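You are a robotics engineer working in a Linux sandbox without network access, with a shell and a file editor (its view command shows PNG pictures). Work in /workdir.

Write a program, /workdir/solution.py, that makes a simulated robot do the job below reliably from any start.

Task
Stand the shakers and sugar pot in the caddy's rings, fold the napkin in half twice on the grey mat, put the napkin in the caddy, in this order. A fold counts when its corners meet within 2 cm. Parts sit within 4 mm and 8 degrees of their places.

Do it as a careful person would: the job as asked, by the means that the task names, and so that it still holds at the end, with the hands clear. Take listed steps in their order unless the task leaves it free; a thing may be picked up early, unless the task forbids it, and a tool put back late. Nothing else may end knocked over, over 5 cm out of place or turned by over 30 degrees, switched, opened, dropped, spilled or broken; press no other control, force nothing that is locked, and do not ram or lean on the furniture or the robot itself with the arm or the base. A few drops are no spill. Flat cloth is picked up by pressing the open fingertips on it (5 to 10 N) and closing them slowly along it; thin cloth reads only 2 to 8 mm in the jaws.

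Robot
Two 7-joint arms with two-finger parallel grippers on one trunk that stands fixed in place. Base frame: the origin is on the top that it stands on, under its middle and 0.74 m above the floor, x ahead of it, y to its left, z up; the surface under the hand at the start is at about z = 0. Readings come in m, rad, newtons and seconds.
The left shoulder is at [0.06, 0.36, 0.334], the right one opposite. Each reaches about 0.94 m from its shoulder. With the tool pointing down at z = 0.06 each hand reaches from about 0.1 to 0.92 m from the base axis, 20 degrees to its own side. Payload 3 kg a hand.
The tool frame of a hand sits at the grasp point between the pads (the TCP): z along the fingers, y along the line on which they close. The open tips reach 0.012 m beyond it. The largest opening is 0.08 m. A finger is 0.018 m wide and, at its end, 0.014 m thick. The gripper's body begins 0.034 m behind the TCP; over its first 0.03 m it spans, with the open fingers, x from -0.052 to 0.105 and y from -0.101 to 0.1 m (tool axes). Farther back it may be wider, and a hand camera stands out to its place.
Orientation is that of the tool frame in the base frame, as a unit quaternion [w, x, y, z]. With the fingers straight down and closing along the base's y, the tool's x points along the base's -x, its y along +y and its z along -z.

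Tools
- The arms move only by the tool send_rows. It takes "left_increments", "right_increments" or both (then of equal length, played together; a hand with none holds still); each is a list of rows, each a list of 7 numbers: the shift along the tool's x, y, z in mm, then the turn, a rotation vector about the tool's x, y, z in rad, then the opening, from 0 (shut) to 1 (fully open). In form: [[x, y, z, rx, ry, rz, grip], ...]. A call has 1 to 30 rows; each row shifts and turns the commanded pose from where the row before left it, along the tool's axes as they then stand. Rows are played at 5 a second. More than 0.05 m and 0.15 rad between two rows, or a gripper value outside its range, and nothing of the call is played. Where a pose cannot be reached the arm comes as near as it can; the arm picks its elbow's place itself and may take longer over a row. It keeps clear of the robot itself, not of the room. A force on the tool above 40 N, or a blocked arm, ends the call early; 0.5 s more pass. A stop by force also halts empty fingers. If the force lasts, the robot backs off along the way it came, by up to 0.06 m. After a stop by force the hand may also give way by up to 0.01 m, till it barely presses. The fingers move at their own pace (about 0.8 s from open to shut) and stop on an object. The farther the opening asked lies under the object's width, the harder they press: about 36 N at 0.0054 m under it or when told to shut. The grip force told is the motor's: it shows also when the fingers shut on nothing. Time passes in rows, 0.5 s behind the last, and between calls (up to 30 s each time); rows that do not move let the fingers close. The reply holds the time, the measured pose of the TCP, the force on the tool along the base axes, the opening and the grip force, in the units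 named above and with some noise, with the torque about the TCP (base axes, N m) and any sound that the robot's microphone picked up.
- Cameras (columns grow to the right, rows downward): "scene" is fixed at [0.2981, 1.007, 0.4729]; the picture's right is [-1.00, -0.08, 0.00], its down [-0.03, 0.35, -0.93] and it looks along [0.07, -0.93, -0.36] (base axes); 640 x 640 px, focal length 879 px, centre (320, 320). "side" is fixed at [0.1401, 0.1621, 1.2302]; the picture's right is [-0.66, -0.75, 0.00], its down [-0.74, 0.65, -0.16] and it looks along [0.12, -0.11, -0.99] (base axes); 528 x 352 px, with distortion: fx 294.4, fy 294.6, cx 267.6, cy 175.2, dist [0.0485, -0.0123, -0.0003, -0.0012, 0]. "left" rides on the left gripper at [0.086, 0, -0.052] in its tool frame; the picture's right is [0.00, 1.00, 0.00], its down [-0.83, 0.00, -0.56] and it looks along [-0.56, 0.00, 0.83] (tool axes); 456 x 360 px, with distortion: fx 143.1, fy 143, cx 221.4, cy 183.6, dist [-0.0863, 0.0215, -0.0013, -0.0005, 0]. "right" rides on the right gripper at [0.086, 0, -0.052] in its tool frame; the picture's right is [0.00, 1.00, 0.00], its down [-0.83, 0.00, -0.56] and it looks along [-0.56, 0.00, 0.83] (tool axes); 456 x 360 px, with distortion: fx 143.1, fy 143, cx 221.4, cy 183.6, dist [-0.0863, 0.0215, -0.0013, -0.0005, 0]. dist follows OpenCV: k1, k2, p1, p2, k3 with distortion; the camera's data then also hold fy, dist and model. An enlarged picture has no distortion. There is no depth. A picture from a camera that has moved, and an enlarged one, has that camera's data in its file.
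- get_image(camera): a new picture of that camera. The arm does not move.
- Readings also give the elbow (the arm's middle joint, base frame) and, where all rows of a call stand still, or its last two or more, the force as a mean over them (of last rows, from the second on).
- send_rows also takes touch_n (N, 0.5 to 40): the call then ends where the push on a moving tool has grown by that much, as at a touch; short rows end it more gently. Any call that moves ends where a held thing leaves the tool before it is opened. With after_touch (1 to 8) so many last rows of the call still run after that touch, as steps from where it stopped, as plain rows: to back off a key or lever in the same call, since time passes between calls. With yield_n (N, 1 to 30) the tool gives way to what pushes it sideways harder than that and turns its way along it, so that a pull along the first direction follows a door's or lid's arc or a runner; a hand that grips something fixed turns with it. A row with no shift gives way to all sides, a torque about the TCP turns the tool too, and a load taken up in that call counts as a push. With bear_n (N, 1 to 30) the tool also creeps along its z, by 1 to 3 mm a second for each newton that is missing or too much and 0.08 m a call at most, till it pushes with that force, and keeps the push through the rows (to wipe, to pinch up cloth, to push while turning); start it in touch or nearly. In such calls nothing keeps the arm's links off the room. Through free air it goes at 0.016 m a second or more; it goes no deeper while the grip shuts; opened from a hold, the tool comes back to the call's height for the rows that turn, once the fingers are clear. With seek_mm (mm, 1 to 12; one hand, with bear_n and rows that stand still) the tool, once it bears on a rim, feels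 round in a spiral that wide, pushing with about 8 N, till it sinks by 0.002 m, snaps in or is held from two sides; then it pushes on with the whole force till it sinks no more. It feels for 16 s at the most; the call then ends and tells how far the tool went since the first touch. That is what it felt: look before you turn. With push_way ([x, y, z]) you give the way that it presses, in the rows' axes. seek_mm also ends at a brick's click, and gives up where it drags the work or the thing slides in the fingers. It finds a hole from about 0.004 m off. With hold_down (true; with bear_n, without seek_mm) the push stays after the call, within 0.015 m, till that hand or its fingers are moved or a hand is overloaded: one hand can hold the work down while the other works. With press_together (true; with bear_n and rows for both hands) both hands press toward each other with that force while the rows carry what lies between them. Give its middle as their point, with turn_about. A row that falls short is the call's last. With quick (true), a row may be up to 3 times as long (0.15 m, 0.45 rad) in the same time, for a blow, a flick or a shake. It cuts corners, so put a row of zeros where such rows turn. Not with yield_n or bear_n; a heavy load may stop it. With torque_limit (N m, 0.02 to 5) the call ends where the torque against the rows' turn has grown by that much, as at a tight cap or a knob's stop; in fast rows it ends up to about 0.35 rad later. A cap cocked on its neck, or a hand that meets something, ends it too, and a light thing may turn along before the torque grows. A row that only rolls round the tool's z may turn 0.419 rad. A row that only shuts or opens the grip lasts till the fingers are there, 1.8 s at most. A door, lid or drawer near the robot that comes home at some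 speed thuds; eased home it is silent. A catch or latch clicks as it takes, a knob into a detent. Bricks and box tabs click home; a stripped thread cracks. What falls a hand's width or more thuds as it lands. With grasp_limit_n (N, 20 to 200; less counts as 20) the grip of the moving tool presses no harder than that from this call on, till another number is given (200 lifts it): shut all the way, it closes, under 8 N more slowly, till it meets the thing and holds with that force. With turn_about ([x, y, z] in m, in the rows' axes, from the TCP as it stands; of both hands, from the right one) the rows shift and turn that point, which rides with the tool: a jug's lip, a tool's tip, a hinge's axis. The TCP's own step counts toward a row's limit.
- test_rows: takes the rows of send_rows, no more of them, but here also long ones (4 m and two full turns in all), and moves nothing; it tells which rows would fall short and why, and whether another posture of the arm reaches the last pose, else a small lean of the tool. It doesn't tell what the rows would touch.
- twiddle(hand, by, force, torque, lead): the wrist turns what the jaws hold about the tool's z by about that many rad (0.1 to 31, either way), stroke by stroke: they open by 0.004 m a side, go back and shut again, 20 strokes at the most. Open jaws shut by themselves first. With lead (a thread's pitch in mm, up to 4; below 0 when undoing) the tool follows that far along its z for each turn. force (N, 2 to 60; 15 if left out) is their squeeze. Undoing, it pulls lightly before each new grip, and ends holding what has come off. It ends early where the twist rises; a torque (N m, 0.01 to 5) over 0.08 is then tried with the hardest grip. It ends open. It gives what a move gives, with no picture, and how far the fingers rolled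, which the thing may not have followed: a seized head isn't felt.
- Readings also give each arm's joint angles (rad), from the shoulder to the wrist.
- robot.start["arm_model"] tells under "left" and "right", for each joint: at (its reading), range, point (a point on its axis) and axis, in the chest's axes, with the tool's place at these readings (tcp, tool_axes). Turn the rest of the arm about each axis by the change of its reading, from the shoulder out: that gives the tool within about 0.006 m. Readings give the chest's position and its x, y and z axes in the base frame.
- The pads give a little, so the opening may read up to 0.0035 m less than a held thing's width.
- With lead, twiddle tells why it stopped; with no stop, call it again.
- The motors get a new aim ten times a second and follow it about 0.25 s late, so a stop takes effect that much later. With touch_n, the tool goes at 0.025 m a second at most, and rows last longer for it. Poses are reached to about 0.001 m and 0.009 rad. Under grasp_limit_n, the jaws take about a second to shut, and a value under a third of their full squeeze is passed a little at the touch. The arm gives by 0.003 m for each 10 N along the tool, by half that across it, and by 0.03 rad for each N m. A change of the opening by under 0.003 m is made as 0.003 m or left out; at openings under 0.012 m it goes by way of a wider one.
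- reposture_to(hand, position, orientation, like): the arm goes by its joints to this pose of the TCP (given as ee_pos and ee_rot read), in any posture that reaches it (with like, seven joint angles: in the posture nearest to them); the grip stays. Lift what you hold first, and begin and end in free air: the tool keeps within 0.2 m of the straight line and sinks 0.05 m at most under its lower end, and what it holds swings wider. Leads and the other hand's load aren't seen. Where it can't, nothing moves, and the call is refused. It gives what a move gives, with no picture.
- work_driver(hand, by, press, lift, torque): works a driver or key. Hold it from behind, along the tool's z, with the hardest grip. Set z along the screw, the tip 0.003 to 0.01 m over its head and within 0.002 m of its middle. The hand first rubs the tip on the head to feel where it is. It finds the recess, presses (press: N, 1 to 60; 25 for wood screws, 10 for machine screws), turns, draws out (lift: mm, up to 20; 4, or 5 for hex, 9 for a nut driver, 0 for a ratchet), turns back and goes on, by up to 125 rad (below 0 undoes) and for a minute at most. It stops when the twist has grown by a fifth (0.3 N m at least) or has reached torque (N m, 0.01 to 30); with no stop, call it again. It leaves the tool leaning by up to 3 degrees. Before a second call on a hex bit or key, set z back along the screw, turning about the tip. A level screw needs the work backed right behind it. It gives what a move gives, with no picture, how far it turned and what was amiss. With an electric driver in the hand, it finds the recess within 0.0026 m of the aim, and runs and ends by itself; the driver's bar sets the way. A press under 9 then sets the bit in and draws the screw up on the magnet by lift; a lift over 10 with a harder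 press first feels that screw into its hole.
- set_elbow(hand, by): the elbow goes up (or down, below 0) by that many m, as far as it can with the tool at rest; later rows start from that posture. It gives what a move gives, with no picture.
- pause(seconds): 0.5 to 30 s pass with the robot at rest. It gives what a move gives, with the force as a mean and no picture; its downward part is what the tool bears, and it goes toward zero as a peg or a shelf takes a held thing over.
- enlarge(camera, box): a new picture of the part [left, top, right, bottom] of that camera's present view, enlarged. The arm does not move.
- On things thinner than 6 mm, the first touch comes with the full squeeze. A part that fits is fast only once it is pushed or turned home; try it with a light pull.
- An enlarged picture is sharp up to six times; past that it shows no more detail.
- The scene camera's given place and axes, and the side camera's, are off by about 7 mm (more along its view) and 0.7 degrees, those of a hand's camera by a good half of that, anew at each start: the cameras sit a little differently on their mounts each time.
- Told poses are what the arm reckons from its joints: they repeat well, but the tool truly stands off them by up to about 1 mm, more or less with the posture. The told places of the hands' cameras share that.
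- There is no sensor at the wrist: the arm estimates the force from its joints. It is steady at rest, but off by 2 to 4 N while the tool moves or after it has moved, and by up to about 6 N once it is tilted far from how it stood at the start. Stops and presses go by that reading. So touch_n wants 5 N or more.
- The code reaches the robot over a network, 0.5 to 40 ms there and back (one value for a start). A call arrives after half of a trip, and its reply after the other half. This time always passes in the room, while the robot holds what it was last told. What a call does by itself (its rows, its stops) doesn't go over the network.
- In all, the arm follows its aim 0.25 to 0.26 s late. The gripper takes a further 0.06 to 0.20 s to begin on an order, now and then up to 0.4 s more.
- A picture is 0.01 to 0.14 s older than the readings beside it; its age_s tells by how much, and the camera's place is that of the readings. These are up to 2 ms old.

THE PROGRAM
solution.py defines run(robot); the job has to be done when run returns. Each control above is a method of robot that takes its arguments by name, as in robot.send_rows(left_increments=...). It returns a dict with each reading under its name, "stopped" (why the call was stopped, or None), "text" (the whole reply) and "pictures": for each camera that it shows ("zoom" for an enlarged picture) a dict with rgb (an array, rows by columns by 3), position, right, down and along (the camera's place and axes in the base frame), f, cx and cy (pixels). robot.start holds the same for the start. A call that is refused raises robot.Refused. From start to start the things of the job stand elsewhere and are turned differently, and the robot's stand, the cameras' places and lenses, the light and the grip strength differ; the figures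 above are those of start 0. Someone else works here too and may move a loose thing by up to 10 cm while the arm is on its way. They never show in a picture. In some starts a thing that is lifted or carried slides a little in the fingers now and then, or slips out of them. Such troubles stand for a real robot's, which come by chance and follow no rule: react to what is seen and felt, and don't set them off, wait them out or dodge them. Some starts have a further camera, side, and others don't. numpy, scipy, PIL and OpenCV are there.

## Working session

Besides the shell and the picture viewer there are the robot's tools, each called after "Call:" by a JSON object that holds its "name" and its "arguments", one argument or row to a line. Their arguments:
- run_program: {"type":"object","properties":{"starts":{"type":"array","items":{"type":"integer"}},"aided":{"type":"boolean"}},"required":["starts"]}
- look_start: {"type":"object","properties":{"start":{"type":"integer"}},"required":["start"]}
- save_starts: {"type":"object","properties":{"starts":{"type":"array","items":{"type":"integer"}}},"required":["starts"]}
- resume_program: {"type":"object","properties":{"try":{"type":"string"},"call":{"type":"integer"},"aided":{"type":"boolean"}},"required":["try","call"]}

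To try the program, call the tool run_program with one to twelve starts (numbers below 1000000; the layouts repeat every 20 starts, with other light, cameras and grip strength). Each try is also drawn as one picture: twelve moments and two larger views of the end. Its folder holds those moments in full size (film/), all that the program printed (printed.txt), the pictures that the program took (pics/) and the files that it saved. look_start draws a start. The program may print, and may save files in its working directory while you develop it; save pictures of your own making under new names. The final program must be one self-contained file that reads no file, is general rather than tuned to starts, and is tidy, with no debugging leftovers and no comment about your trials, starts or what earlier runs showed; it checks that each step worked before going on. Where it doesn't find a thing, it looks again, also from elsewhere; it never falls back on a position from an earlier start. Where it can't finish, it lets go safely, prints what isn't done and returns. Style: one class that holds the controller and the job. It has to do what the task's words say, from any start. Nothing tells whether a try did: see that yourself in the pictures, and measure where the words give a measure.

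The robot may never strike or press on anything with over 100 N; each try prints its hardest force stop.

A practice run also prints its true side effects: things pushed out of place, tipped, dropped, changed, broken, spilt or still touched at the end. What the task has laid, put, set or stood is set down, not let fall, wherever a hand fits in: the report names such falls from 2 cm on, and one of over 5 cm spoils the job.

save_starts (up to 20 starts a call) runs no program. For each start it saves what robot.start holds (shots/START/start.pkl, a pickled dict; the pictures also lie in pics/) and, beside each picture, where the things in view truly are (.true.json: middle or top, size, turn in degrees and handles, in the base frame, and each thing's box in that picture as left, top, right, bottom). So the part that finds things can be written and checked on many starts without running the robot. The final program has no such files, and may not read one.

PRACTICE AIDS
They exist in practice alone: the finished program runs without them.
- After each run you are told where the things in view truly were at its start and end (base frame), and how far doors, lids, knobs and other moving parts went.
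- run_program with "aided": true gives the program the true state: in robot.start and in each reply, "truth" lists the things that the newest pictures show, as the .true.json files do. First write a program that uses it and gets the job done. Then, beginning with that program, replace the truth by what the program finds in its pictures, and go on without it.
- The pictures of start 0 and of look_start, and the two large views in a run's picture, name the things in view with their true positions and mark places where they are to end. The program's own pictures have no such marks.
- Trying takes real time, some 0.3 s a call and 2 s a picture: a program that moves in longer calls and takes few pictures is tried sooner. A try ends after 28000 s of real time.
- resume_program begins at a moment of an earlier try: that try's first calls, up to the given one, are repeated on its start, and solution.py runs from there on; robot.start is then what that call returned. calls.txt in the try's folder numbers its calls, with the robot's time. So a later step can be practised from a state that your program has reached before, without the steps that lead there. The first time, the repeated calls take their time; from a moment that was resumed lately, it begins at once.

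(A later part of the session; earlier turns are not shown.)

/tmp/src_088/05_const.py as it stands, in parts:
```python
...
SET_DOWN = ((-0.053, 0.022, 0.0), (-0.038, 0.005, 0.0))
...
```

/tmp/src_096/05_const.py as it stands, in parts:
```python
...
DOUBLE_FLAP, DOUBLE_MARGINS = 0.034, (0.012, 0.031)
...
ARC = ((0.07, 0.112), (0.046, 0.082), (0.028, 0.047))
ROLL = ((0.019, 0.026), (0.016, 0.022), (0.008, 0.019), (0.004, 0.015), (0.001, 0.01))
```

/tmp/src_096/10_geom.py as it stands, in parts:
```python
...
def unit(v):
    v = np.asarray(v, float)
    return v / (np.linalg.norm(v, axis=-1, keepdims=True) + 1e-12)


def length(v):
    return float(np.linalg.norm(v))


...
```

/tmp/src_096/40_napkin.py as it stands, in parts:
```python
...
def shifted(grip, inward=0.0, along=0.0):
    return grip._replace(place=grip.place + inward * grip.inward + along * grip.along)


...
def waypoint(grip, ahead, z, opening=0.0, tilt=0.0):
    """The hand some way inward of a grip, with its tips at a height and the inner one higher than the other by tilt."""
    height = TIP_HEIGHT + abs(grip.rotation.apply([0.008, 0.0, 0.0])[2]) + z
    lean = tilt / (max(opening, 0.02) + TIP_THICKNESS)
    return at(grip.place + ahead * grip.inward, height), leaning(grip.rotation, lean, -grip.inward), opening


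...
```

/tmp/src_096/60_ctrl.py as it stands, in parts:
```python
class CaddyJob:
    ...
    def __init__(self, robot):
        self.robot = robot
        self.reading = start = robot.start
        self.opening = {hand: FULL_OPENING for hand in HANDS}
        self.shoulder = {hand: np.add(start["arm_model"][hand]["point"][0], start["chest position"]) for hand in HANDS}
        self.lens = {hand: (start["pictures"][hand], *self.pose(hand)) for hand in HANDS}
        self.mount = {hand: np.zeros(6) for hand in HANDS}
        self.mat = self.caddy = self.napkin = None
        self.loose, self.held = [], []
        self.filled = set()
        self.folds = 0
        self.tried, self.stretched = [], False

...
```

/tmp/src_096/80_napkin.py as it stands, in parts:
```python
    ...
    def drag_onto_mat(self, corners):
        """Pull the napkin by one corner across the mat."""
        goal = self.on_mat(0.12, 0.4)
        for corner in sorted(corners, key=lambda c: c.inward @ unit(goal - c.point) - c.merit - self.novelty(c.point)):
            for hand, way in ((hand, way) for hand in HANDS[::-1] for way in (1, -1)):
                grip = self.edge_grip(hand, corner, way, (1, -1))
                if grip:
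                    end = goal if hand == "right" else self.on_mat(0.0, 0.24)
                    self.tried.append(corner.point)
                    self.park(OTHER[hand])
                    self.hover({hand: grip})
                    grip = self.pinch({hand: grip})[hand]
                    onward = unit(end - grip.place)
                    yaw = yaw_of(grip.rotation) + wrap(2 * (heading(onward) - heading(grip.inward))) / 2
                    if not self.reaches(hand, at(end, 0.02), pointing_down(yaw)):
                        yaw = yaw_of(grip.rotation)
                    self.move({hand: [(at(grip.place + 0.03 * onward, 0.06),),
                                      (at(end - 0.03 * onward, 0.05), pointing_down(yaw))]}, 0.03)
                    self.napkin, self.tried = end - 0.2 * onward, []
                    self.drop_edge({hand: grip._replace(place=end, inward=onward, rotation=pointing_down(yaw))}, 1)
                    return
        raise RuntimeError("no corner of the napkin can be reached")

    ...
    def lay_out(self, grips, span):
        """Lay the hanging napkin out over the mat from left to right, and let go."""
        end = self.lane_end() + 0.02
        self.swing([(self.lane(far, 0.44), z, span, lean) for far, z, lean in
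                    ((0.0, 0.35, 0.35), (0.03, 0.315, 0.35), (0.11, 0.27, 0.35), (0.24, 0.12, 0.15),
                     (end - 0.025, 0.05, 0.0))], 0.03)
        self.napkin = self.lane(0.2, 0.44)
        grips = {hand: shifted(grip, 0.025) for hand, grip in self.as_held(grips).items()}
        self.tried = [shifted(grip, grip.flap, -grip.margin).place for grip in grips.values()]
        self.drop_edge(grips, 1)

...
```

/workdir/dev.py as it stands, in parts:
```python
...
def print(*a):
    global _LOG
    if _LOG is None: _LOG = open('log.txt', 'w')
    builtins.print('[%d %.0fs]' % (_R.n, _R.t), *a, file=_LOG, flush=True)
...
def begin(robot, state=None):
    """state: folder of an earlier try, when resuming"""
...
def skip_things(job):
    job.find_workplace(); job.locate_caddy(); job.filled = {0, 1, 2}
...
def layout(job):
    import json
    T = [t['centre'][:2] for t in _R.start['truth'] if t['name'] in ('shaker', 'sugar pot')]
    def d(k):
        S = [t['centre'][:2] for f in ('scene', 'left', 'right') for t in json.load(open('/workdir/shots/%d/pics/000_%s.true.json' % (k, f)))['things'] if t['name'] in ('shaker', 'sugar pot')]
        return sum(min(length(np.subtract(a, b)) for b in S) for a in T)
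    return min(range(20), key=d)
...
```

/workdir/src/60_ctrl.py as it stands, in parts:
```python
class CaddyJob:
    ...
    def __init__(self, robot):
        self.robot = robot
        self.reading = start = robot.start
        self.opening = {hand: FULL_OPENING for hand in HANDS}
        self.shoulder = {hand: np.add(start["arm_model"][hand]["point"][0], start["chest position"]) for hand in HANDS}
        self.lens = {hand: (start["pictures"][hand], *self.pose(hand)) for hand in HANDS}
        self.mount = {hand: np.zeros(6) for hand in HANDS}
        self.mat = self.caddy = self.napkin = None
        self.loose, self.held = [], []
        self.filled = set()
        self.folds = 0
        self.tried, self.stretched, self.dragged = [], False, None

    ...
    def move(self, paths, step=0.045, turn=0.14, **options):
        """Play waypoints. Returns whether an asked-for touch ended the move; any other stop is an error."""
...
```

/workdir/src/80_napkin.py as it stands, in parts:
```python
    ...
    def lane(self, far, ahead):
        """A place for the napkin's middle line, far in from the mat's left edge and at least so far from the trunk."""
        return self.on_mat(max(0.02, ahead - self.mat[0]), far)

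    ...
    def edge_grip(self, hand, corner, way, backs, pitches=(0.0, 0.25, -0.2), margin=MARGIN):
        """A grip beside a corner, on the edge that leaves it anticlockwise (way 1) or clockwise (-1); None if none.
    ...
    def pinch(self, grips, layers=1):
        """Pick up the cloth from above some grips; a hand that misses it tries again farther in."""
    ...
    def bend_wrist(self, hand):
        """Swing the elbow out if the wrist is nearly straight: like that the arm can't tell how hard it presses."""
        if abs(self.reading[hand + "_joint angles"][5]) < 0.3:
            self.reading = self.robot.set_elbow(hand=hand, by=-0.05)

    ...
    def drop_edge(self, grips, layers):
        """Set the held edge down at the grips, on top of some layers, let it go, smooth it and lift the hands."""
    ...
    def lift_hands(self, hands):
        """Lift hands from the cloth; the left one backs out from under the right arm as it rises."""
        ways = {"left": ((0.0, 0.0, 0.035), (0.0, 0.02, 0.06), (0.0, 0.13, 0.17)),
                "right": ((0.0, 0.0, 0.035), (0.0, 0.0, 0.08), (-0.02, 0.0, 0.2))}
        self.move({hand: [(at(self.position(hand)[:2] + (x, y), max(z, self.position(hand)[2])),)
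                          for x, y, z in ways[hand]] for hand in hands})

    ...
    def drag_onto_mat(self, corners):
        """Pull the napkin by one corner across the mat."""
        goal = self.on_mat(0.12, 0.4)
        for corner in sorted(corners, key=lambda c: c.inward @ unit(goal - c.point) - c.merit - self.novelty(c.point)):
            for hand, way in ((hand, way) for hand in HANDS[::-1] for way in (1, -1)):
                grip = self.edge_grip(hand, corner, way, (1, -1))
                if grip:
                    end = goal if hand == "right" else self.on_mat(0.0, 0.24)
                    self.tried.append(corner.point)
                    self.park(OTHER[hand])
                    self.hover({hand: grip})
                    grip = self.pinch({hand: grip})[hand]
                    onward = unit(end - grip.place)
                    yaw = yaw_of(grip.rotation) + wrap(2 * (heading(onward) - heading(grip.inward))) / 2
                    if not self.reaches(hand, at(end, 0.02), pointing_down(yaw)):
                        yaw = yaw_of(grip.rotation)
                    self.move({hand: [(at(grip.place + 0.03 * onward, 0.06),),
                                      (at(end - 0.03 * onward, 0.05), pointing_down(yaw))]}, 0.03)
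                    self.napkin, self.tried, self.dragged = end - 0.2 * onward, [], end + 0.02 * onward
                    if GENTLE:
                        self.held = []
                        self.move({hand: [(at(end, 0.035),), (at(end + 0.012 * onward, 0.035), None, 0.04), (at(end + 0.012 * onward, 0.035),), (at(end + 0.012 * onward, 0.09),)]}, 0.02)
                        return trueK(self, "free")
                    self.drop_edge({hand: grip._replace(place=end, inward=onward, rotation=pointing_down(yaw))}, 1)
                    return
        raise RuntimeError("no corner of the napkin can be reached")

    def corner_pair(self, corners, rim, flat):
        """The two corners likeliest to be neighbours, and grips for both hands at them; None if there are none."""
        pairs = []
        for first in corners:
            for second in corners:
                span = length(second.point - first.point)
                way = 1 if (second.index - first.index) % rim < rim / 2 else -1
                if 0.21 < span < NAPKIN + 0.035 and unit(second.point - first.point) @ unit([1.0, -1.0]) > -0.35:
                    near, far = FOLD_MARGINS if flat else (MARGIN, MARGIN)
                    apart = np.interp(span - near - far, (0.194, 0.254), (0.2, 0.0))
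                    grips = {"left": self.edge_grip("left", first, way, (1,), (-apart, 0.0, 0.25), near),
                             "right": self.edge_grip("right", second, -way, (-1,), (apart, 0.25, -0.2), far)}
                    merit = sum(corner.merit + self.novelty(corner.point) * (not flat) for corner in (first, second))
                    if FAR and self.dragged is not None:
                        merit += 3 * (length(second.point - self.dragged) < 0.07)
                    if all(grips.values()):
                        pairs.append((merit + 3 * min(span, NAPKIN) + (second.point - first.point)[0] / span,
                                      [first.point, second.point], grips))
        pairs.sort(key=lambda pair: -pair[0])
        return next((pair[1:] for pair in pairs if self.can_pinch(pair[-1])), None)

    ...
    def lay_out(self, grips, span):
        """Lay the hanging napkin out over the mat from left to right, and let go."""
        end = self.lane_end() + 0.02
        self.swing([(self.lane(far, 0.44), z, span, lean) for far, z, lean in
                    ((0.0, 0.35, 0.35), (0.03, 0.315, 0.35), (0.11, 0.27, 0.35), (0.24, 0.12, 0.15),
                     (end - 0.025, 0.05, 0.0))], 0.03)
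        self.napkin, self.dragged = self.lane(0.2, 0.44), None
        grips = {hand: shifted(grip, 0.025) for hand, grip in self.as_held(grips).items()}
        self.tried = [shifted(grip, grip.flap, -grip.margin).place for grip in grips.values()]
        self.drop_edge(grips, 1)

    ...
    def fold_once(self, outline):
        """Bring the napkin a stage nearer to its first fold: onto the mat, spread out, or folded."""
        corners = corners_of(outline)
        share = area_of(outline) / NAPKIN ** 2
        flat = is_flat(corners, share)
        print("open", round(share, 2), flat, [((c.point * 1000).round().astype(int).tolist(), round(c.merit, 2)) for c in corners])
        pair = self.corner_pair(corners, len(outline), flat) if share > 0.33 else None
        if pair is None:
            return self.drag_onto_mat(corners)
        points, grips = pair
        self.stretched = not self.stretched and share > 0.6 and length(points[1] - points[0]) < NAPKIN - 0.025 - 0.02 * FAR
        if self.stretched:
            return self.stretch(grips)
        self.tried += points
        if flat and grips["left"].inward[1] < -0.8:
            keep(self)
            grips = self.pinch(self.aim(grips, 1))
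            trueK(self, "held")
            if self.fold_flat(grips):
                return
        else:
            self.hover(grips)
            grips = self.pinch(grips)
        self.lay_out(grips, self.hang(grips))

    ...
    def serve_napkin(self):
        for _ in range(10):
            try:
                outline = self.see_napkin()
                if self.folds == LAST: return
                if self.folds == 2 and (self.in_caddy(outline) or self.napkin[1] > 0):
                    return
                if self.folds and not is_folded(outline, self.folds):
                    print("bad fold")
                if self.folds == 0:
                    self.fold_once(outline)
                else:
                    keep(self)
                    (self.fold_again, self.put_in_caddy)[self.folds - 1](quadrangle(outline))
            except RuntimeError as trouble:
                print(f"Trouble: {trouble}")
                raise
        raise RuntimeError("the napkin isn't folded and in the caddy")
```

Call:
{"name": "run_program", "arguments": {
  "starts": [0,2,3,4,5,6,7,8,9],
  "aided": true
}}

```text
start 0: the program ran to its end; ended at 215 s after 106 calls; force stops 0; side effects: none; picture: runs/099_start0/film.png
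truly, at the start (base frame, m): shaker middle [0.137, 0.21, 0.037], turned 102.0 degrees; shaker middle [0.464, 0.287, 0.037], turned 108.0 degrees; sugar pot middle [0.249, 0.316, 0.037], turned 91.0 degrees; napkin middle [0.276, 0.108, 0.014], its own corners [[0.219, 0.187, 0.001], [0.19, 0.031, 0.001], [0.351, 0.022, 0.001], [0.353, 0.205, 0.001]], 30% lying open; grey mat top [0.4, -0.285, 0.0], turned 90.0 degrees; caddy top [0.575, 0.125, 0.005], turned 90.0 degrees; caddy middle [0.544, 0.125, 0.013], turned 90.0 degrees
truly, at the end (base frame, m): shaker middle [0.137, 0.21, 0.037], turned 102.0 degrees; shaker middle [0.464, 0.287, 0.037], turned 108.0 degrees; sugar pot middle [0.249, 0.316, 0.037], turned 91.0 degrees; napkin middle [0.505, -0.208, 0.005], its own corners [[0.425, -0.295, 0.001], [0.423, -0.295, 0.003], [0.434, -0.309, 0.003], [0.529, -0.166, 0.017]], 27% lying open; grey mat top [0.4, -0.285, 0.0], turned 90.0 degrees; caddy top [0.575, 0.125, 0.005], turned 90.0 degrees

start 2: the program ran to its end; ended at 404 s after 195 calls; force stops 0; side effects: none; picture: runs/099_start2/film.png
truly, at the start (base frame, m): shaker middle [0.093, 0.122, 0.037], turned 121.0 degrees; shaker middle [0.362, 0.236, 0.037], turned 91.0 degrees; sugar pot middle [0.284, 0.255, 0.037], turned 125.0 degrees; napkin middle [0.276, 0.108, 0.014], its own corners [[0.219, 0.187, 0.001], [0.19, 0.031, 0.001], [0.351, 0.022, 0.001], [0.353, 0.205, 0.001]], 30% lying open; grey mat top [0.4, -0.285, 0.0], turned 90.0 degrees; caddy top [0.575, 0.125, 0.005], turned 90.0 degrees; caddy middle [0.544, 0.125, 0.013], turned 90.0 degrees
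truly, at the end (base frame, m): shaker middle [0.093, 0.122, 0.037], turned 121.0 degrees; shaker middle [0.362, 0.236, 0.037], turned 91.0 degrees; sugar pot middle [0.284, 0.255, 0.037], turned 125.0 degrees; napkin middle [0.481, -0.188, 0.004], its own corners [[0.416, -0.271, 0.001], [0.407, -0.244, 0.016], [0.403, -0.287, 0.008], [0.408, -0.266, 0.001]], 29% lying open; grey mat top [0.4, -0.285, 0.0], turned 90.0 degrees; caddy top [0.575, 0.125, 0.005], turned 90.0 degrees

start 3: the program ran to its end; ended at 255 s after 125 calls; force stops 0; side effects: none; picture: runs/099_start3/film.png
truly, at the start (base frame, m): shaker middle [0.132, 0.166, 0.037], turned 78.0 degrees; shaker middle [0.346, 0.255, 0.037], turned 122.0 degrees; sugar pot middle [0.369, 0.358, 0.037], turned 122.0 degrees; napkin middle [0.276, 0.108, 0.014], its own corners [[0.219, 0.187, 0.001], [0.19, 0.031, 0.001], [0.351, 0.022, 0.001], [0.353, 0.205, 0.001]], 30% lying open; grey mat top [0.4, -0.285, 0.0], turned 90.0 degrees; caddy top [0.575, 0.125, 0.005], turned 90.0 degrees; caddy middle [0.544, 0.125, 0.013], turned 90.0 degrees
truly, at the end (base frame, m): shaker middle [0.132, 0.166, 0.037], turned 78.0 degrees; shaker middle [0.346, 0.255, 0.037], turned 122.0 degrees; sugar pot middle [0.369, 0.358, 0.037], turned 122.0 degrees; napkin middle [0.505, -0.201, 0.005], its own corners [[0.43, -0.288, 0.001], [0.511, -0.128, 0.013], [0.416, -0.299, 0.001], [0.431, -0.277, 0.002]], 29% lying open; grey mat top [0.4, -0.285, 0.0], turned 90.0 degrees; caddy top [0.575, 0.125, 0.005], turned 90.0 degrees

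start 4: the program ran to its end; ended at 219 s after 106 calls; force stops 0; side effects: none; picture: runs/099_start4/film.png
truly, at the start (base frame, m): shaker middle [0.144, 0.21, 0.037], turned 123.0 degrees; shaker middle [0.272, 0.238, 0.037], turned 83.0 degrees; sugar pot middle [0.324, 0.335, 0.037], turned 128.0 degrees; napkin middle [0.276, 0.108, 0.014], its own corners [[0.219, 0.187, 0.001], [0.19, 0.031, 0.001], [0.351, 0.022, 0.001], [0.353, 0.205, 0.001]], 30% lying open; grey mat top [0.4, -0.285, 0.0], turned 90.0 degrees; caddy top [0.575, 0.125, 0.005], turned 90.0 degrees; caddy middle [0.544, 0.125, 0.013], turned 90.0 degrees
truly, at the end (base frame, m): shaker middle [0.144, 0.21, 0.037], turned 123.0 degrees; shaker middle [0.272, 0.238, 0.037], turned 83.0 degrees; sugar pot middle [0.324, 0.335, 0.037], turned 128.0 degrees; napkin middle [0.496, -0.198, 0.004], its own corners [[0.417, -0.274, 0.001], [0.42, -0.282, 0.001], [0.414, -0.289, 0.001], [0.425, -0.263, 0.004]], 29% lying open; grey mat top [0.4, -0.285, 0.0], turned 90.0 degrees; caddy top [0.575, 0.125, 0.005], turned 90.0 degrees

start 5: the program ran to its end; ended at 246 s after 124 calls; force stops 0; side effects: none; picture: runs/099_start5/film.png
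truly, at the start (base frame, m): shaker middle [0.239, 0.242, 0.037], turned 112.0 degrees; shaker middle [0.349, 0.246, 0.037], turned 105.0 degrees; sugar pot middle [0.331, 0.344, 0.037], turned 70.0 degrees; napkin middle [0.276, 0.108, 0.014], its own corners [[0.219, 0.187, 0.001], [0.19, 0.031, 0.001], [0.351, 0.022, 0.001], [0.353, 0.205, 0.001]], 30% lying open; grey mat top [0.4, -0.285, 0.0], turned 90.0 degrees; caddy top [0.575, 0.125, 0.005], turned 90.0 degrees; caddy middle [0.544, 0.125, 0.013], turned 90.0 degrees
truly, at the end (base frame, m): shaker middle [0.239, 0.242, 0.037], turned 112.0 degrees; shaker middle [0.349, 0.246, 0.037], turned 105.0 degrees; sugar pot middle [0.331, 0.344, 0.037], turned 70.0 degrees; napkin middle [0.496, -0.204, 0.005], its own corners [[0.417, -0.28, 0.001], [0.421, -0.278, 0.014], [0.415, -0.276, 0.005], [0.418, -0.277, 0.003]], 27% lying open; grey mat top [0.4, -0.285, 0.0], turned 90.0 degrees; caddy top [0.575, 0.125, 0.005], turned 90.0 degrees

start 6: the program ran to its end; ended at 386 s after 183 calls; force stops 0; side effects: none; picture: runs/099_start6/film.png
truly, at the start (base frame, m): shaker middle [0.125, 0.162, 0.037], turned 93.0 degrees; shaker middle [0.314, 0.233, 0.037], turned 103.0 degrees; sugar pot middle [0.402, 0.348, 0.037], turned 111.0 degrees; napkin middle [0.276, 0.108, 0.014], its own corners [[0.219, 0.187, 0.001], [0.19, 0.031, 0.001], [0.351, 0.022, 0.001], [0.353, 0.205, 0.001]], 30% lying open; grey mat top [0.4, -0.285, 0.0], turned 90.0 degrees; caddy top [0.575, 0.125, 0.005], turned 90.0 degrees; caddy middle [0.544, 0.125, 0.013], turned 90.0 degrees
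truly, at the end (base frame, m): shaker middle [0.125, 0.162, 0.037], turned 93.0 degrees; shaker middle [0.314, 0.233, 0.037], turned 103.0 degrees; sugar pot middle [0.402, 0.348, 0.037], turned 111.0 degrees; napkin middle [0.407, -0.253, 0.003], its own corners [[0.217, -0.175, 0.001], [0.537, -0.088, 0.001], [0.606, -0.383, 0.006], [0.331, -0.369, 0.002]], 82% lying open; grey mat top [0.4, -0.285, 0.0], turned 90.0 degrees; caddy top [0.575, 0.125, 0.005], turned 90.0 degrees; folded purple t-shirt middle [0.541, -0.694, 0.052], turned -90.0 degrees; folded purple t-shirt middle [0.547, -0.7, 0.031], turned -89.0 degrees; folded purple t-shirt middle [0.55, -0.695, 0.01], turned -91.0 degrees
EXC RuntimeError: the napkin isn't folded and in the caddy

start 7: the program ran to its end; ended at 218 s after 106 calls; force stops 0; side effects: none; picture: runs/099_start7/film.png
truly, at the start (base frame, m): shaker middle [0.125, 0.198, 0.037], turned 65.0 degrees; shaker middle [0.417, 0.291, 0.037], turned 123.0 degrees; sugar pot middle [0.284, 0.267, 0.037], turned 100.0 degrees; napkin middle [0.276, 0.108, 0.014], its own corners [[0.219, 0.187, 0.001], [0.19, 0.031, 0.001], [0.351, 0.022, 0.001], [0.353, 0.205, 0.001]], 30% lying open; grey mat top [0.4, -0.285, 0.0], turned 90.0 degrees; caddy top [0.575, 0.125, 0.005], turned 90.0 degrees; caddy middle [0.544, 0.125, 0.013], turned 90.0 degrees
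truly, at the end (base frame, m): shaker middle [0.125, 0.198, 0.037], turned 65.0 degrees; shaker middle [0.417, 0.291, 0.037], turned 123.0 degrees; sugar pot middle [0.284, 0.267, 0.037], turned 100.0 degrees; napkin middle [0.498, -0.232, 0.004], its own corners [[0.414, -0.304, 0.001], [0.41, -0.304, 0.003], [0.415, -0.317, 0.003], [0.422, -0.286, 0.009]], 27% lying open; grey mat top [0.4, -0.285, 0.0], turned 90.0 degrees; caddy top [0.575, 0.125, 0.005], turned 90.0 degrees

start 8: the program ran to its end; ended at 248 s after 123 calls; force stops 0; side effects: none; picture: runs/099_start8/film.png
truly, at the start (base frame, m): shaker middle [0.129, 0.158, 0.037], turned 82.0 degrees; shaker middle [0.294, 0.255, 0.037], turned 126.0 degrees; sugar pot middle [0.411, 0.356, 0.037], turned 107.0 degrees; napkin middle [0.276, 0.108, 0.014], its own corners [[0.219, 0.187, 0.001], [0.19, 0.031, 0.001], [0.351, 0.022, 0.001], [0.353, 0.205, 0.001]], 30% lying open; grey mat top [0.4, -0.285, 0.0], turned 90.0 degrees; caddy top [0.575, 0.125, 0.005], turned 90.0 degrees; caddy middle [0.544, 0.125, 0.013], turned 90.0 degrees
truly, at the end (base frame, m): shaker middle [0.129, 0.158, 0.037], turned 82.0 degrees; shaker middle [0.294, 0.255, 0.037], turned 126.0 degrees; sugar pot middle [0.411, 0.356, 0.037], turned 107.0 degrees; napkin middle [0.481, -0.175, 0.005], its own corners [[0.416, -0.253, 0.001], [0.392, -0.21, 0.007], [0.374, -0.253, 0.01], [0.426, -0.254, 0.001]], 30% lying open; grey mat top [0.4, -0.285, 0.0], turned 90.0 degrees; caddy top [0.575, 0.125, 0.005], turned 90.0 degrees; caddy middle [0.544, 0.125, 0.013], turned 90.0 degrees

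start 9: the program ran to its end; ended at 239 s after 118 calls; force stops 0; side effects: none; picture: runs/099_start9/film.png
truly, at the start (base frame, m): shaker middle [0.17, 0.244, 0.037], turned 77.0 degrees; shaker middle [0.234, 0.257, 0.037], turned 87.0 degrees; sugar pot middle [0.266, 0.326, 0.037], turned 115.0 degrees; napkin middle [0.276, 0.108, 0.014], its own corners [[0.219, 0.187, 0.001], [0.19, 0.031, 0.001], [0.351, 0.022, 0.001], [0.353, 0.205, 0.001]], 30% lying open; grey mat top [0.4, -0.285, 0.0], turned 90.0 degrees; caddy top [0.575, 0.125, 0.005], turned 90.0 degrees; caddy middle [0.544, 0.125, 0.013], turned 90.0 degrees
truly, at the end (base frame, m): shaker middle [0.17, 0.244, 0.037], turned 77.0 degrees; shaker middle [0.234, 0.257, 0.037], turned 87.0 degrees; sugar pot middle [0.266, 0.326, 0.037], turned 115.0 degrees; napkin middle [0.493, -0.205, 0.004], its own corners [[0.422, -0.285, 0.001], [0.424, -0.287, 0.014], [0.429, -0.314, 0.012], [0.417, -0.279, 0.001]], 29% lying open; grey mat top [0.4, -0.285, 0.0], turned 90.0 degrees; caddy top [0.575, 0.125, 0.005], turned 90.0 degrees
```

```bash
cd /workdir; python3 st.py 099; python3 s3.py 099; grep -h "shape 1" runs/099_start?/log.txt | sed 's/.*\]\] //' | tr '\n' ' '
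```

```text
0 0 1: n4 F1(0 -1 1)(-9 -27 1) |(-2 0 2)(9 -14 2)(104 129 16) 172
2 1 0: n8 F1(-7 13 13)(-7 -24 9) |(-8 5 0)(-13 -16 7)(-9 27 15) 43
3 1 1: n5 F1(3 4 1)(-20 -53 2) |(1 11 1)(-14 -11 0)(81 160 12) 195
4 0 1: n4 F1(4 -7 6)(-5 -15 -2) |(3 -8 0)(-3 -15 0)(8 11 3) 28
5 1 0: n4 F1(7 3 7)(-11 -10 12) |(1 3 2)(-2 4 4)(4 2 13) 13
6 1 1: n10
7 0 1: n4 F1(-2 -1 1)(-14 -26 10) |(-4 0 2)(1 -13 2)(8 18 8) 32
8 1 0: n4 F1(10 -2 0)(-20 -22 -1) |(10 -1 0)(-42 0 9)(-24 43 6) 55
9 1 1: n4 F1(10 13 8)(-11 -7 21) |(-5 6 0)(7 -29 11)(2 -2 13) 38
099  0 |1 aim(1 -1) w2.2 (-1 7 18)(-3 7 10) |2 aim(-5 0) w2.2 (-6 29 4)(-7 32 6)(-13 -46 9)(-11 -43 8)
099  2 |3 aim(2 0) w2.4 (-4 20 13)(-2 14 14) |2 aim(-1 1) w2.2 (-4 26 6)(-8 37 14)(-8 -22 13)(-6 -22 11)
099  3 |3 aim(-2 1) w2.1 (1 -13 13)(2 -12 2) |2 aim(-2 1) w2.2 (-23 44 23)(-27 -39 9)(-19 -42 6)(-18 -41 6)
099  4 |1 aim(0 0) w2.0 (4 9 25)(4 -1 10) |2 aim(-2 1) w2.4 (-7 29 8)(-4 36 15)(-7 -17 1)(-6 -19 1)
099  5 |3 aim(3 -4) w2.3 (8 11 23)(-3 7 10) |2 aim(-2 -1) w2.2 (-5 34 3)(-3 40 7)(-6 -8 15)(-4 -7 14)
099  7 |1 aim(-1 2) w2.1 (-1 11 21)(-4 4 7) |2 aim(-1 6) w2.1 (-9 37 8)(-4 13 4)(-12 -41 21)(-10 -45 13)
099  8 |3 aim(5 -5) w2.1 (10 8 16)(-3 -5 1) |2 aim(-1 -7) w1.8 (-17 19 24)(-23 41 22)(-15 -22 6)(-14 -20 2)
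099  9 |3 aim(0 -1) w1.9 (8 35 24)(6 22 20) |2 aim(-1 1) w2.1 (-11 50 9)(-8 51 7)(-6 1 30)(-6 -2 27)
[-2.  6. 20. -1.] 0.984 [-1. -4. 11. -1.] 1.011 [-16.  15.  15. -24.] 1.017 [ -3. -14.   3.   1.] 1.035 [ 1. -7. 10. -2.] 1.022 [-7. -2. 19. -1.] 1.012 [-19.  -0.  10. -10.] 1.073 [ 2.  2.  8. -4.] 0.898 
```

```bash
cd /workdir; for s in 5 9 6; do grep -h "K seen0\|\] open\|test\|Trouble" runs/099_start$s/log.txt | head -7 | sed 's/top.*gaps/g/' | cut -c1-200; echo; done; python3 sv.py 6 280 1 099_start5 099_start9 099_start6
```

```text
[22 36s] K seen0 [[219, 187, 1], [190, 31, 1], [351, 22, 1], [353, 205, 1]] open 0.3 g [159, 183, 135, 161, 211, 238]
[22 36s] open 0.29 False [([192, 31], np.float64(0.6)), ([383, 27], np.float64(0.48)), ([375, 140], np.float64(0.24)), ([353, 201], np.float64(0.82)), ([167, 183], np.float64(0.59))]
[28 50s] K laid [[276, -87, 5], [267, -409, 1], [506, -421, 3], [519, -119, 1]] open 0.73 g [322, 302, 245, 239, 406, 384]
[30 52s] K free [[278, -87, 5], [267, -409, 1], [507, -438, 1], [520, -121, 1]] open 0.74 g [322, 317, 244, 242, 419, 383]
[33 58s] K smoothed [[278, -87, 5], [267, -409, 1], [506, -439, 1], [520, -122, 1]] open 0.75 g [322, 317, 245, 241, 419, 383]
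[35 60s] K seen0 [[278, -87, 5], [267, -409, 1], [506, -439, 1], [520, -122, 1]] open 0.75 g [322, 317, 245, 241, 419, 383]
[35 60s] open 0.74 False [([268, -409], np.float64(0.82)), ([542, -442], np.float64(0.8)), ([520, -124], np.float64(0.66)), ([277, -88], np.float64(0.66))]

[21 36s] K seen0 [[219, 187, 1], [190, 31, 1], [351, 22, 1], [353, 205, 1]] open 0.3 g [159, 183, 135, 161, 211, 238]
[21 36s] open 0.29 False [([192, 33], np.float64(0.59)), ([382, 29], np.float64(0.55)), ([375, 141], np.float64(0.26)), ([352, 202], np.float64(0.77)), ([167, 184], np.float64(0.65))]
[27 50s] K free [[281, -91, 4], [274, -428, 1], [503, -443, 3], [542, -135, 1]] open 0.76 g [337, 310, 265, 229, 416, 397]
[29 52s] K seen0 [[281, -91, 4], [274, -428, 1], [503, -443, 3], [542, -135, 1]] open 0.76 g [337, 310, 265, 229, 416, 397]
[29 52s] open 0.74 False [([274, -426], np.float64(0.84)), ([503, -450], np.float64(0.22)), ([545, -446], np.float64(0.61)), ([541, -135], np.float64(0.82)), ([280, -91], np.float64(0.64))]
[38 76s] K laid [[309, -58, 1], [645, -111, 1], [608, -346, 1], [284, -331, 3]] open 0.82 g [340, 324, 274, 238, 415, 423]
[40 78s] K free [[310, -60, 1], [647, -117, 1], [603, -345, 4], [288, -332, 12]] open 0.82 g [342, 315, 273, 232, 409, 419]

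[21 35s] K seen0 [[219, 187, 1], [190, 31, 1], [351, 22, 1], [353, 205, 1]] open 0.3 g [159, 183, 135, 161, 211, 238]
[21 35s] open 0.29 False [([192, 33], np.float64(0.52)), ([255, 3], np.float64(0.21)), ([382, 29], np.float64(0.56)), ([374, 142], np.float64(0.2)), ([353, 202], np.float64(0.7)), ([167, 184], np.floa
[27 51s] K free [[304, -83, 5], [257, -417, 1], [507, -443, 1], [547, -144, 1]] open 0.77 g [337, 302, 251, 251, 413, 398]
[29 53s] K seen0 [[304, -83, 5], [257, -417, 1], [507, -443, 1], [547, -144, 1]] open 0.77 g [337, 302, 251, 251, 413, 398]
[29 53s] open 0.75 False [([258, -415], np.float64(0.83)), ([547, -442], np.float64(0.38)), ([547, -145], np.float64(0.63)), ([303, -83], np.float64(0.77))]
[40 83s] K laid [[300, -62, 1], [637, -105, 1], [607, -334, 3], [295, -332, 2]] open 0.81 g [340, 312, 270, 231, 410, 410]
[42 85s] K free [[292, -67, 1], [630, -109, 1], [601, -332, 9], [288, -331, 2]] open 0.83 g [341, 313, 264, 225, 407, 408]
```

View /workdir/v/m.png

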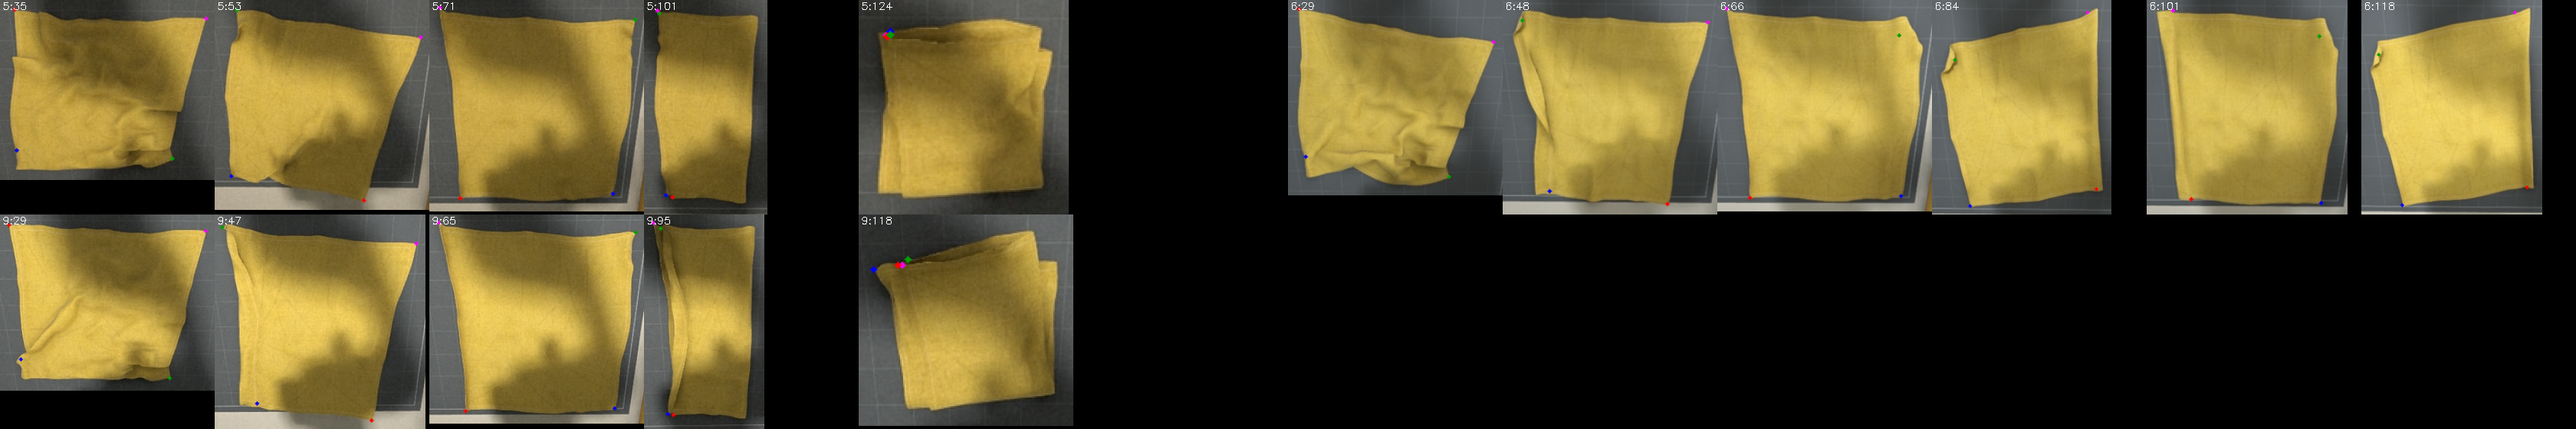

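```bash
cd /workdir; cat > /tmp/ed.py <<'EOF'
p='/workdir/src/80_napkin.py'; s=open(p).read()
s=s.replace('''                    if FAR and self.dragged is not None:
                        merit += 3 * (length(second.point - self.dragged) < 0.07)
''','')
i=s.index("                    self.napkin, self.tried, self.dragged = end - 0.2 * onward"); j=s.index("                    self.drop_edge({hand: grip._replace(place=end")
s=s[:i]+"                    self.napkin, self.tried = end - 0.2 * onward, []\n"+s[j:]
s=s.replace("self.napkin, self.dragged = self.lane(0.2, 0.44), None","self.napkin = self.lane(0.2, 0.44)").replace(" - 0.02 * FAR","")
s=s.replace("grip = self.edge_grip(hand, corner, way, (1, -1))","grip = self.edge_grip(hand, corner, way, (1, -1), margin=DRAG_MARGIN) if way < 0 or self.napkin[1] < 0 else None")
s=s.replace('''                    grip = self.pinch({hand: grip})[hand]
''','''                    if SLIDE:
                        grip = shifted(grip, -0.015)
                        self.bend_wrist(hand)
                        self.move({hand: [waypoint(grip, 0.0, z) for z in (0.06, 0.06, 0.04, 0.02, 0.008, 0.003, 0.0005, 0.0005)]})
                        self.move({hand: [waypoint(grip._replace(place=end), 0.0, 0.0005)]}, 0.02)
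                        self.napkin, self.tried = end - 0.2 * unit(end - grip.place), []
                        return self.lift_hands([hand])
                    grip = self.pinch({hand: grip})[hand]
''')
s=s.replace('''end = goal if hand == "right" else''','''end = goal - [DRAG_MARGIN - 0.02, 0.0] if hand == "right" else''')
s=s.replace("for _ in range(10):","for _ in range(7):")
open(p,'w').write(s)
p='/workdir/src/60_ctrl.py'; s=open(p).read()
s=s.replace("self.tried, self.stretched, self.dragged = [], False, None","self.tried, self.stretched = [], False")
open(p,'w').write(s)
EOF
python3 /tmp/ed.py
cat > e.py <<'EOF'
PICS = True; LAST = 1
@guarded
def run(robot):
    global FOLD_MARGINS, DOUBLE_FLAP, DOUBLE_MARGINS, TRANSFER, BIAS1, BIAS2, PIN, SET_DOWN, LANDING, SPEED, SLIDE, DRAG_MARGIN
    job = begin(robot); k = [0, 2, 3, 4, 5, 6, 7, 8, 9, 10, 11, 12].index(layout(job))
    BIAS1 = {"left": (.008, -.005), "right": (.004, 0.0)}; BIAS2 = {"left": (.012, .001), "right": (.009, -.001)}
    FOLD_MARGINS = (.04, .04); PIN = .0015; DOUBLE_FLAP = .036; DOUBLE_MARGINS = (.012, .032)
    LANDING = [(*x, 0.0) for x in ARC + ROLL]
    SPEED = .0045; SLIDE, DRAG_MARGIN = [(0, .06), (0, .085), (1, .025)][k % 3]
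    TRANSFER = (.018, .022, .005, .08); SET_DOWN = (.01, .015, .002); print("VAR", SLIDE, DRAG_MARGIN)
    skip_things(job); job.serve_napkin()
EOF
sh mk.sh
```

```text
(no output)
```

Call:
{"name": "run_program", "arguments": {
  "starts": [0,2,3,4,5,6],
  "aided": true
}}

```text
start 0: the program ran to its end; ended at 164 s after 84 calls; force stops 0; side effects: none; picture: runs/100_start0/film.png
truly, at the start (base frame, m): shaker middle [0.137, 0.21, 0.037], turned 102.0 degrees; shaker middle [0.464, 0.287, 0.037], turned 108.0 degrees; sugar pot middle [0.249, 0.316, 0.037], turned 91.0 degrees; napkin middle [0.276, 0.108, 0.014], its own corners [[0.219, 0.187, 0.001], [0.19, 0.031, 0.001], [0.351, 0.022, 0.001], [0.353, 0.205, 0.001]], 30% lying open; grey mat top [0.4, -0.285, 0.0], turned 90.0 degrees; caddy top [0.575, 0.125, 0.005], turned 90.0 degrees; caddy middle [0.544, 0.125, 0.013], turned 90.0 degrees
truly, at the end (base frame, m): shaker middle [0.137, 0.21, 0.037], turned 102.0 degrees; shaker middle [0.464, 0.287, 0.037], turned 108.0 degrees; sugar pot middle [0.249, 0.316, 0.037], turned 91.0 degrees; napkin middle [0.428, -0.194, 0.003], its own corners [[0.261, -0.279, 0.01], [0.265, -0.279, 0.013], [0.582, -0.285, 0.003], [0.595, -0.259, 0.007]], 51% lying open; grey mat top [0.4, -0.285, 0.0], turned 90.0 degrees; caddy top [0.575, 0.125, 0.005], turned 90.0 degrees

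start 2: the program ran to its end; ended at 73 s after 36 calls; force stops 0; side effects: none; picture: runs/100_start2/film.png
truly, at the start (base frame, m): shaker middle [0.093, 0.122, 0.037], turned 121.0 degrees; shaker middle [0.362, 0.236, 0.037], turned 91.0 degrees; sugar pot middle [0.284, 0.255, 0.037], turned 125.0 degrees; napkin middle [0.276, 0.108, 0.014], its own corners [[0.219, 0.187, 0.001], [0.19, 0.031, 0.001], [0.351, 0.022, 0.001], [0.353, 0.205, 0.001]], 30% lying open; grey mat top [0.4, -0.285, 0.0], turned 90.0 degrees; caddy top [0.575, 0.125, 0.005], turned 90.0 degrees; caddy middle [0.544, 0.125, 0.013], turned 90.0 degrees
truly, at the end (base frame, m): shaker middle [0.093, 0.122, 0.037], turned 121.0 degrees; shaker middle [0.362, 0.236, 0.037], turned 91.0 degrees; sugar pot middle [0.284, 0.255, 0.037], turned 125.0 degrees; napkin middle [0.397, -0.269, 0.006], its own corners [[0.198, -0.146, 0.003], [0.289, -0.378, 0.001], [0.462, -0.327, 0.001], [0.524, -0.09, 0.001]], 76% lying open; grey mat top [0.4, -0.285, 0.0], turned 90.0 degrees; caddy top [0.575, 0.125, 0.005], turned 90.0 degrees; folded purple t-shirt middle [0.541, -0.694, 0.052], turned -90.0 degrees; folded purple t-shirt middle [0.547, -0.7, 0.031], turned -89.0 degrees; folded purple t-shirt middle [0.55, -0.695, 0.01], turned -91.0 degrees; pink t-shirt middle [0.287, -0.716, 0.033], its own corners (two of the hem, then the upper outer ends) [[0.271, -0.763, 0.001], [0.274, -0.698, 0.001], [0.27, -0.63, 0.001], [0.326, -0.78, 0.001]], the middle of its top edge [0.284, -0.672, 0.04], 18% lying open
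EXC RuntimeError: an arm fell short of its aim

start 3: the program ran to its end; ended at 162 s after 82 calls; force stops 0; side effects: none; picture: runs/100_start3/film.png
truly, at the start (base frame, m): shaker middle [0.132, 0.166, 0.037], turned 78.0 degrees; shaker middle [0.346, 0.255, 0.037], turned 122.0 degrees; sugar pot middle [0.369, 0.358, 0.037], turned 122.0 degrees; napkin middle [0.276, 0.108, 0.014], its own corners [[0.219, 0.187, 0.001], [0.19, 0.031, 0.001], [0.351, 0.022, 0.001], [0.353, 0.205, 0.001]], 30% lying open; grey mat top [0.4, -0.285, 0.0], turned 90.0 degrees; caddy top [0.575, 0.125, 0.005], turned 90.0 degrees; caddy middle [0.544, 0.125, 0.013], turned 90.0 degrees
truly, at the end (base frame, m): shaker middle [0.132, 0.166, 0.037], turned 78.0 degrees; shaker middle [0.346, 0.255, 0.037], turned 122.0 degrees; sugar pot middle [0.369, 0.358, 0.037], turned 122.0 degrees; napkin middle [0.414, -0.208, 0.003], its own corners [[0.243, -0.281, 0.007], [0.243, -0.282, 0.009], [0.568, -0.31, 0.004], [0.579, -0.277, 0.005]], 52% lying open; grey mat top [0.4, -0.285, 0.0], turned 90.0 degrees; caddy top [0.575, 0.125, 0.005], turned 90.0 degrees

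start 4: the program ran to its end; ended at 164 s after 84 calls; force stops 0; side effects: none; picture: runs/100_start4/film.png
truly, at the start (base frame, m): shaker middle [0.144, 0.21, 0.037], turned 123.0 degrees; shaker middle [0.272, 0.238, 0.037], turned 83.0 degrees; sugar pot middle [0.324, 0.335, 0.037], turned 128.0 degrees; napkin middle [0.276, 0.108, 0.014], its own corners [[0.219, 0.187, 0.001], [0.19, 0.031, 0.001], [0.351, 0.022, 0.001], [0.353, 0.205, 0.001]], 30% lying open; grey mat top [0.4, -0.285, 0.0], turned 90.0 degrees; caddy top [0.575, 0.125, 0.005], turned 90.0 degrees; caddy middle [0.544, 0.125, 0.013], turned 90.0 degrees
truly, at the end (base frame, m): shaker middle [0.144, 0.21, 0.037], turned 123.0 degrees; shaker middle [0.272, 0.238, 0.037], turned 83.0 degrees; sugar pot middle [0.324, 0.335, 0.037], turned 128.0 degrees; napkin middle [0.418, -0.199, 0.003], its own corners [[0.252, -0.277, 0.006], [0.247, -0.274, 0.012], [0.568, -0.296, 0.005], [0.573, -0.273, 0.005]], 52% lying open; grey mat top [0.4, -0.285, 0.0], turned 90.0 degrees; caddy top [0.575, 0.125, 0.005], turned 90.0 degrees

start 5: the program ran to its end; ended at 73 s after 37 calls; force stops 0; side effects: none; picture: runs/100_start5/film.png
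truly, at the start (base frame, m): shaker middle [0.239, 0.242, 0.037], turned 112.0 degrees; shaker middle [0.349, 0.246, 0.037], turned 105.0 degrees; sugar pot middle [0.331, 0.344, 0.037], turned 70.0 degrees; napkin middle [0.276, 0.108, 0.014], its own corners [[0.219, 0.187, 0.001], [0.19, 0.031, 0.001], [0.351, 0.022, 0.001], [0.353, 0.205, 0.001]], 30% lying open; grey mat top [0.4, -0.285, 0.0], turned 90.0 degrees; caddy top [0.575, 0.125, 0.005], turned 90.0 degrees; caddy middle [0.544, 0.125, 0.013], turned 90.0 degrees
truly, at the end (base frame, m): shaker middle [0.239, 0.242, 0.037], turned 112.0 degrees; shaker middle [0.349, 0.246, 0.037], turned 105.0 degrees; sugar pot middle [0.331, 0.344, 0.037], turned 70.0 degrees; napkin middle [0.397, -0.272, 0.006], its own corners [[0.196, -0.15, 0.002], [0.29, -0.377, 0.001], [0.464, -0.331, 0.001], [0.522, -0.091, 0.001]], 77% lying open; grey mat top [0.4, -0.285, 0.0], turned 90.0 degrees; caddy top [0.575, 0.125, 0.005], turned 90.0 degrees; folded purple t-shirt middle [0.541, -0.694, 0.052], turned -90.0 degrees; folded purple t-shirt middle [0.547, -0.7, 0.031], turned -89.0 degrees; folded purple t-shirt middle [0.55, -0.695, 0.01], turned -91.0 degrees; pink t-shirt middle [0.287, -0.716, 0.033], its own corners (two of the hem, then the upper outer ends) [[0.271, -0.763, 0.001], [0.274, -0.698, 0.001], [0.27, -0.63, 0.001], [0.326, -0.78, 0.001]], the middle of its top edge [0.284, -0.672, 0.04], 18% lying open
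EXC RuntimeError: an arm fell short of its aim

start 6: the program ran to its end; ended at 163 s after 82 calls; force stops 0; side effects: none; picture: runs/100_start6/film.png
truly, at the start (base frame, m): shaker middle [0.125, 0.162, 0.037], turned 93.0 degrees; shaker middle [0.314, 0.233, 0.037], turned 103.0 degrees; sugar pot middle [0.402, 0.348, 0.037], turned 111.0 degrees; napkin middle [0.276, 0.108, 0.014], its own corners [[0.219, 0.187, 0.001], [0.19, 0.031, 0.001], [0.351, 0.022, 0.001], [0.353, 0.205, 0.001]], 30% lying open; grey mat top [0.4, -0.285, 0.0], turned 90.0 degrees; caddy top [0.575, 0.125, 0.005], turned 90.0 degrees; caddy middle [0.544, 0.125, 0.013], turned 90.0 degrees
truly, at the end (base frame, m): shaker middle [0.125, 0.162, 0.037], turned 93.0 degrees; shaker middle [0.314, 0.233, 0.037], turned 103.0 degrees; sugar pot middle [0.402, 0.348, 0.037], turned 111.0 degrees; napkin middle [0.42, -0.2, 0.003], its own corners [[0.254, -0.282, 0.007], [0.256, -0.281, 0.007], [0.577, -0.294, 0.009], [0.582, -0.268, 0.007]], 51% lying open; grey mat top [0.4, -0.285, 0.0], turned 90.0 degrees; caddy top [0.575, 0.125, 0.005], turned 90.0 degrees
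```

```bash
cd /workdir; python3 st.py 100; python3 s3.py 100; for s in 0 2 3 4 5 6; do grep -h "K seen0" runs/100_start$s/log.txt | sed 's/.*open//; s/top.*gaps//' | tail -n +2 | tr '\n' ' '; echo; done; python3 sv.py 7 230 1 '100_start*'
```

```text
0 0 6: n3 F1(4 0 3)(-13 -26 -4)
2 0 85: n1 T1  an arm fell short of its aim
3 1 25: n4 F1(0 -1 2)(-11 -33 -1)
4 0 6: n3 F1(-5 3 6)(-5 -23 0)
5 0 85: n1 T1  an arm fell short of its aim
6 1 25: n4 F1(2 1 0)(-5 -26 2)
100  0 |1 aim(0 -2) w2.2 (1 6 21)(2 4 13) |2 aim(1 0) w2.2 (-9 29 14)(-11 20 20)(-18 -27 3)(-13 -21 3)
100  3 |1 aim(-2 1) w2.2 (-3 7 20)(-6 4 9) |2 aim(-1 1) w1.9 (-5 32 3)(-6 31 7)(-14 -38 7)(-13 -34 4)
100  4 |1 aim(0 1) w2.0 (1 8 25)(-3 5 12) |2 aim(2 1) w2.0 (-10 45 10)(-17 23 37)(-4 -19 5)(-5 -17 5)
100  6 |1 aim(-1 0) w2.2 (0 3 15)(4 2 7) |2 aim(2 1) w2.2 (-12 51 4)(-3 51 5)(-1 -24 9)(-3 -22 9)
 0.78  [243, 291, 316, 194, 367, 359]  0.97  [329, 331, 338, 329, 476, 463] 

 0.78  [324, 316, 270, 258, 431, 398]  0.86  [341, 327, 330, 251, 431, 450]  0.97  [326, 328, 338, 334, 478, 460] 
 0.73  [258, 326, 316, 183, 378, 375]  0.96  [323, 331, 322, 332, 472, 453] 

 0.78  [324, 318, 245, 259, 430, 385]  0.8  [338, 325, 251, 253, 428, 405]  0.97  [330, 326, 330, 337, 477, 459] 
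```

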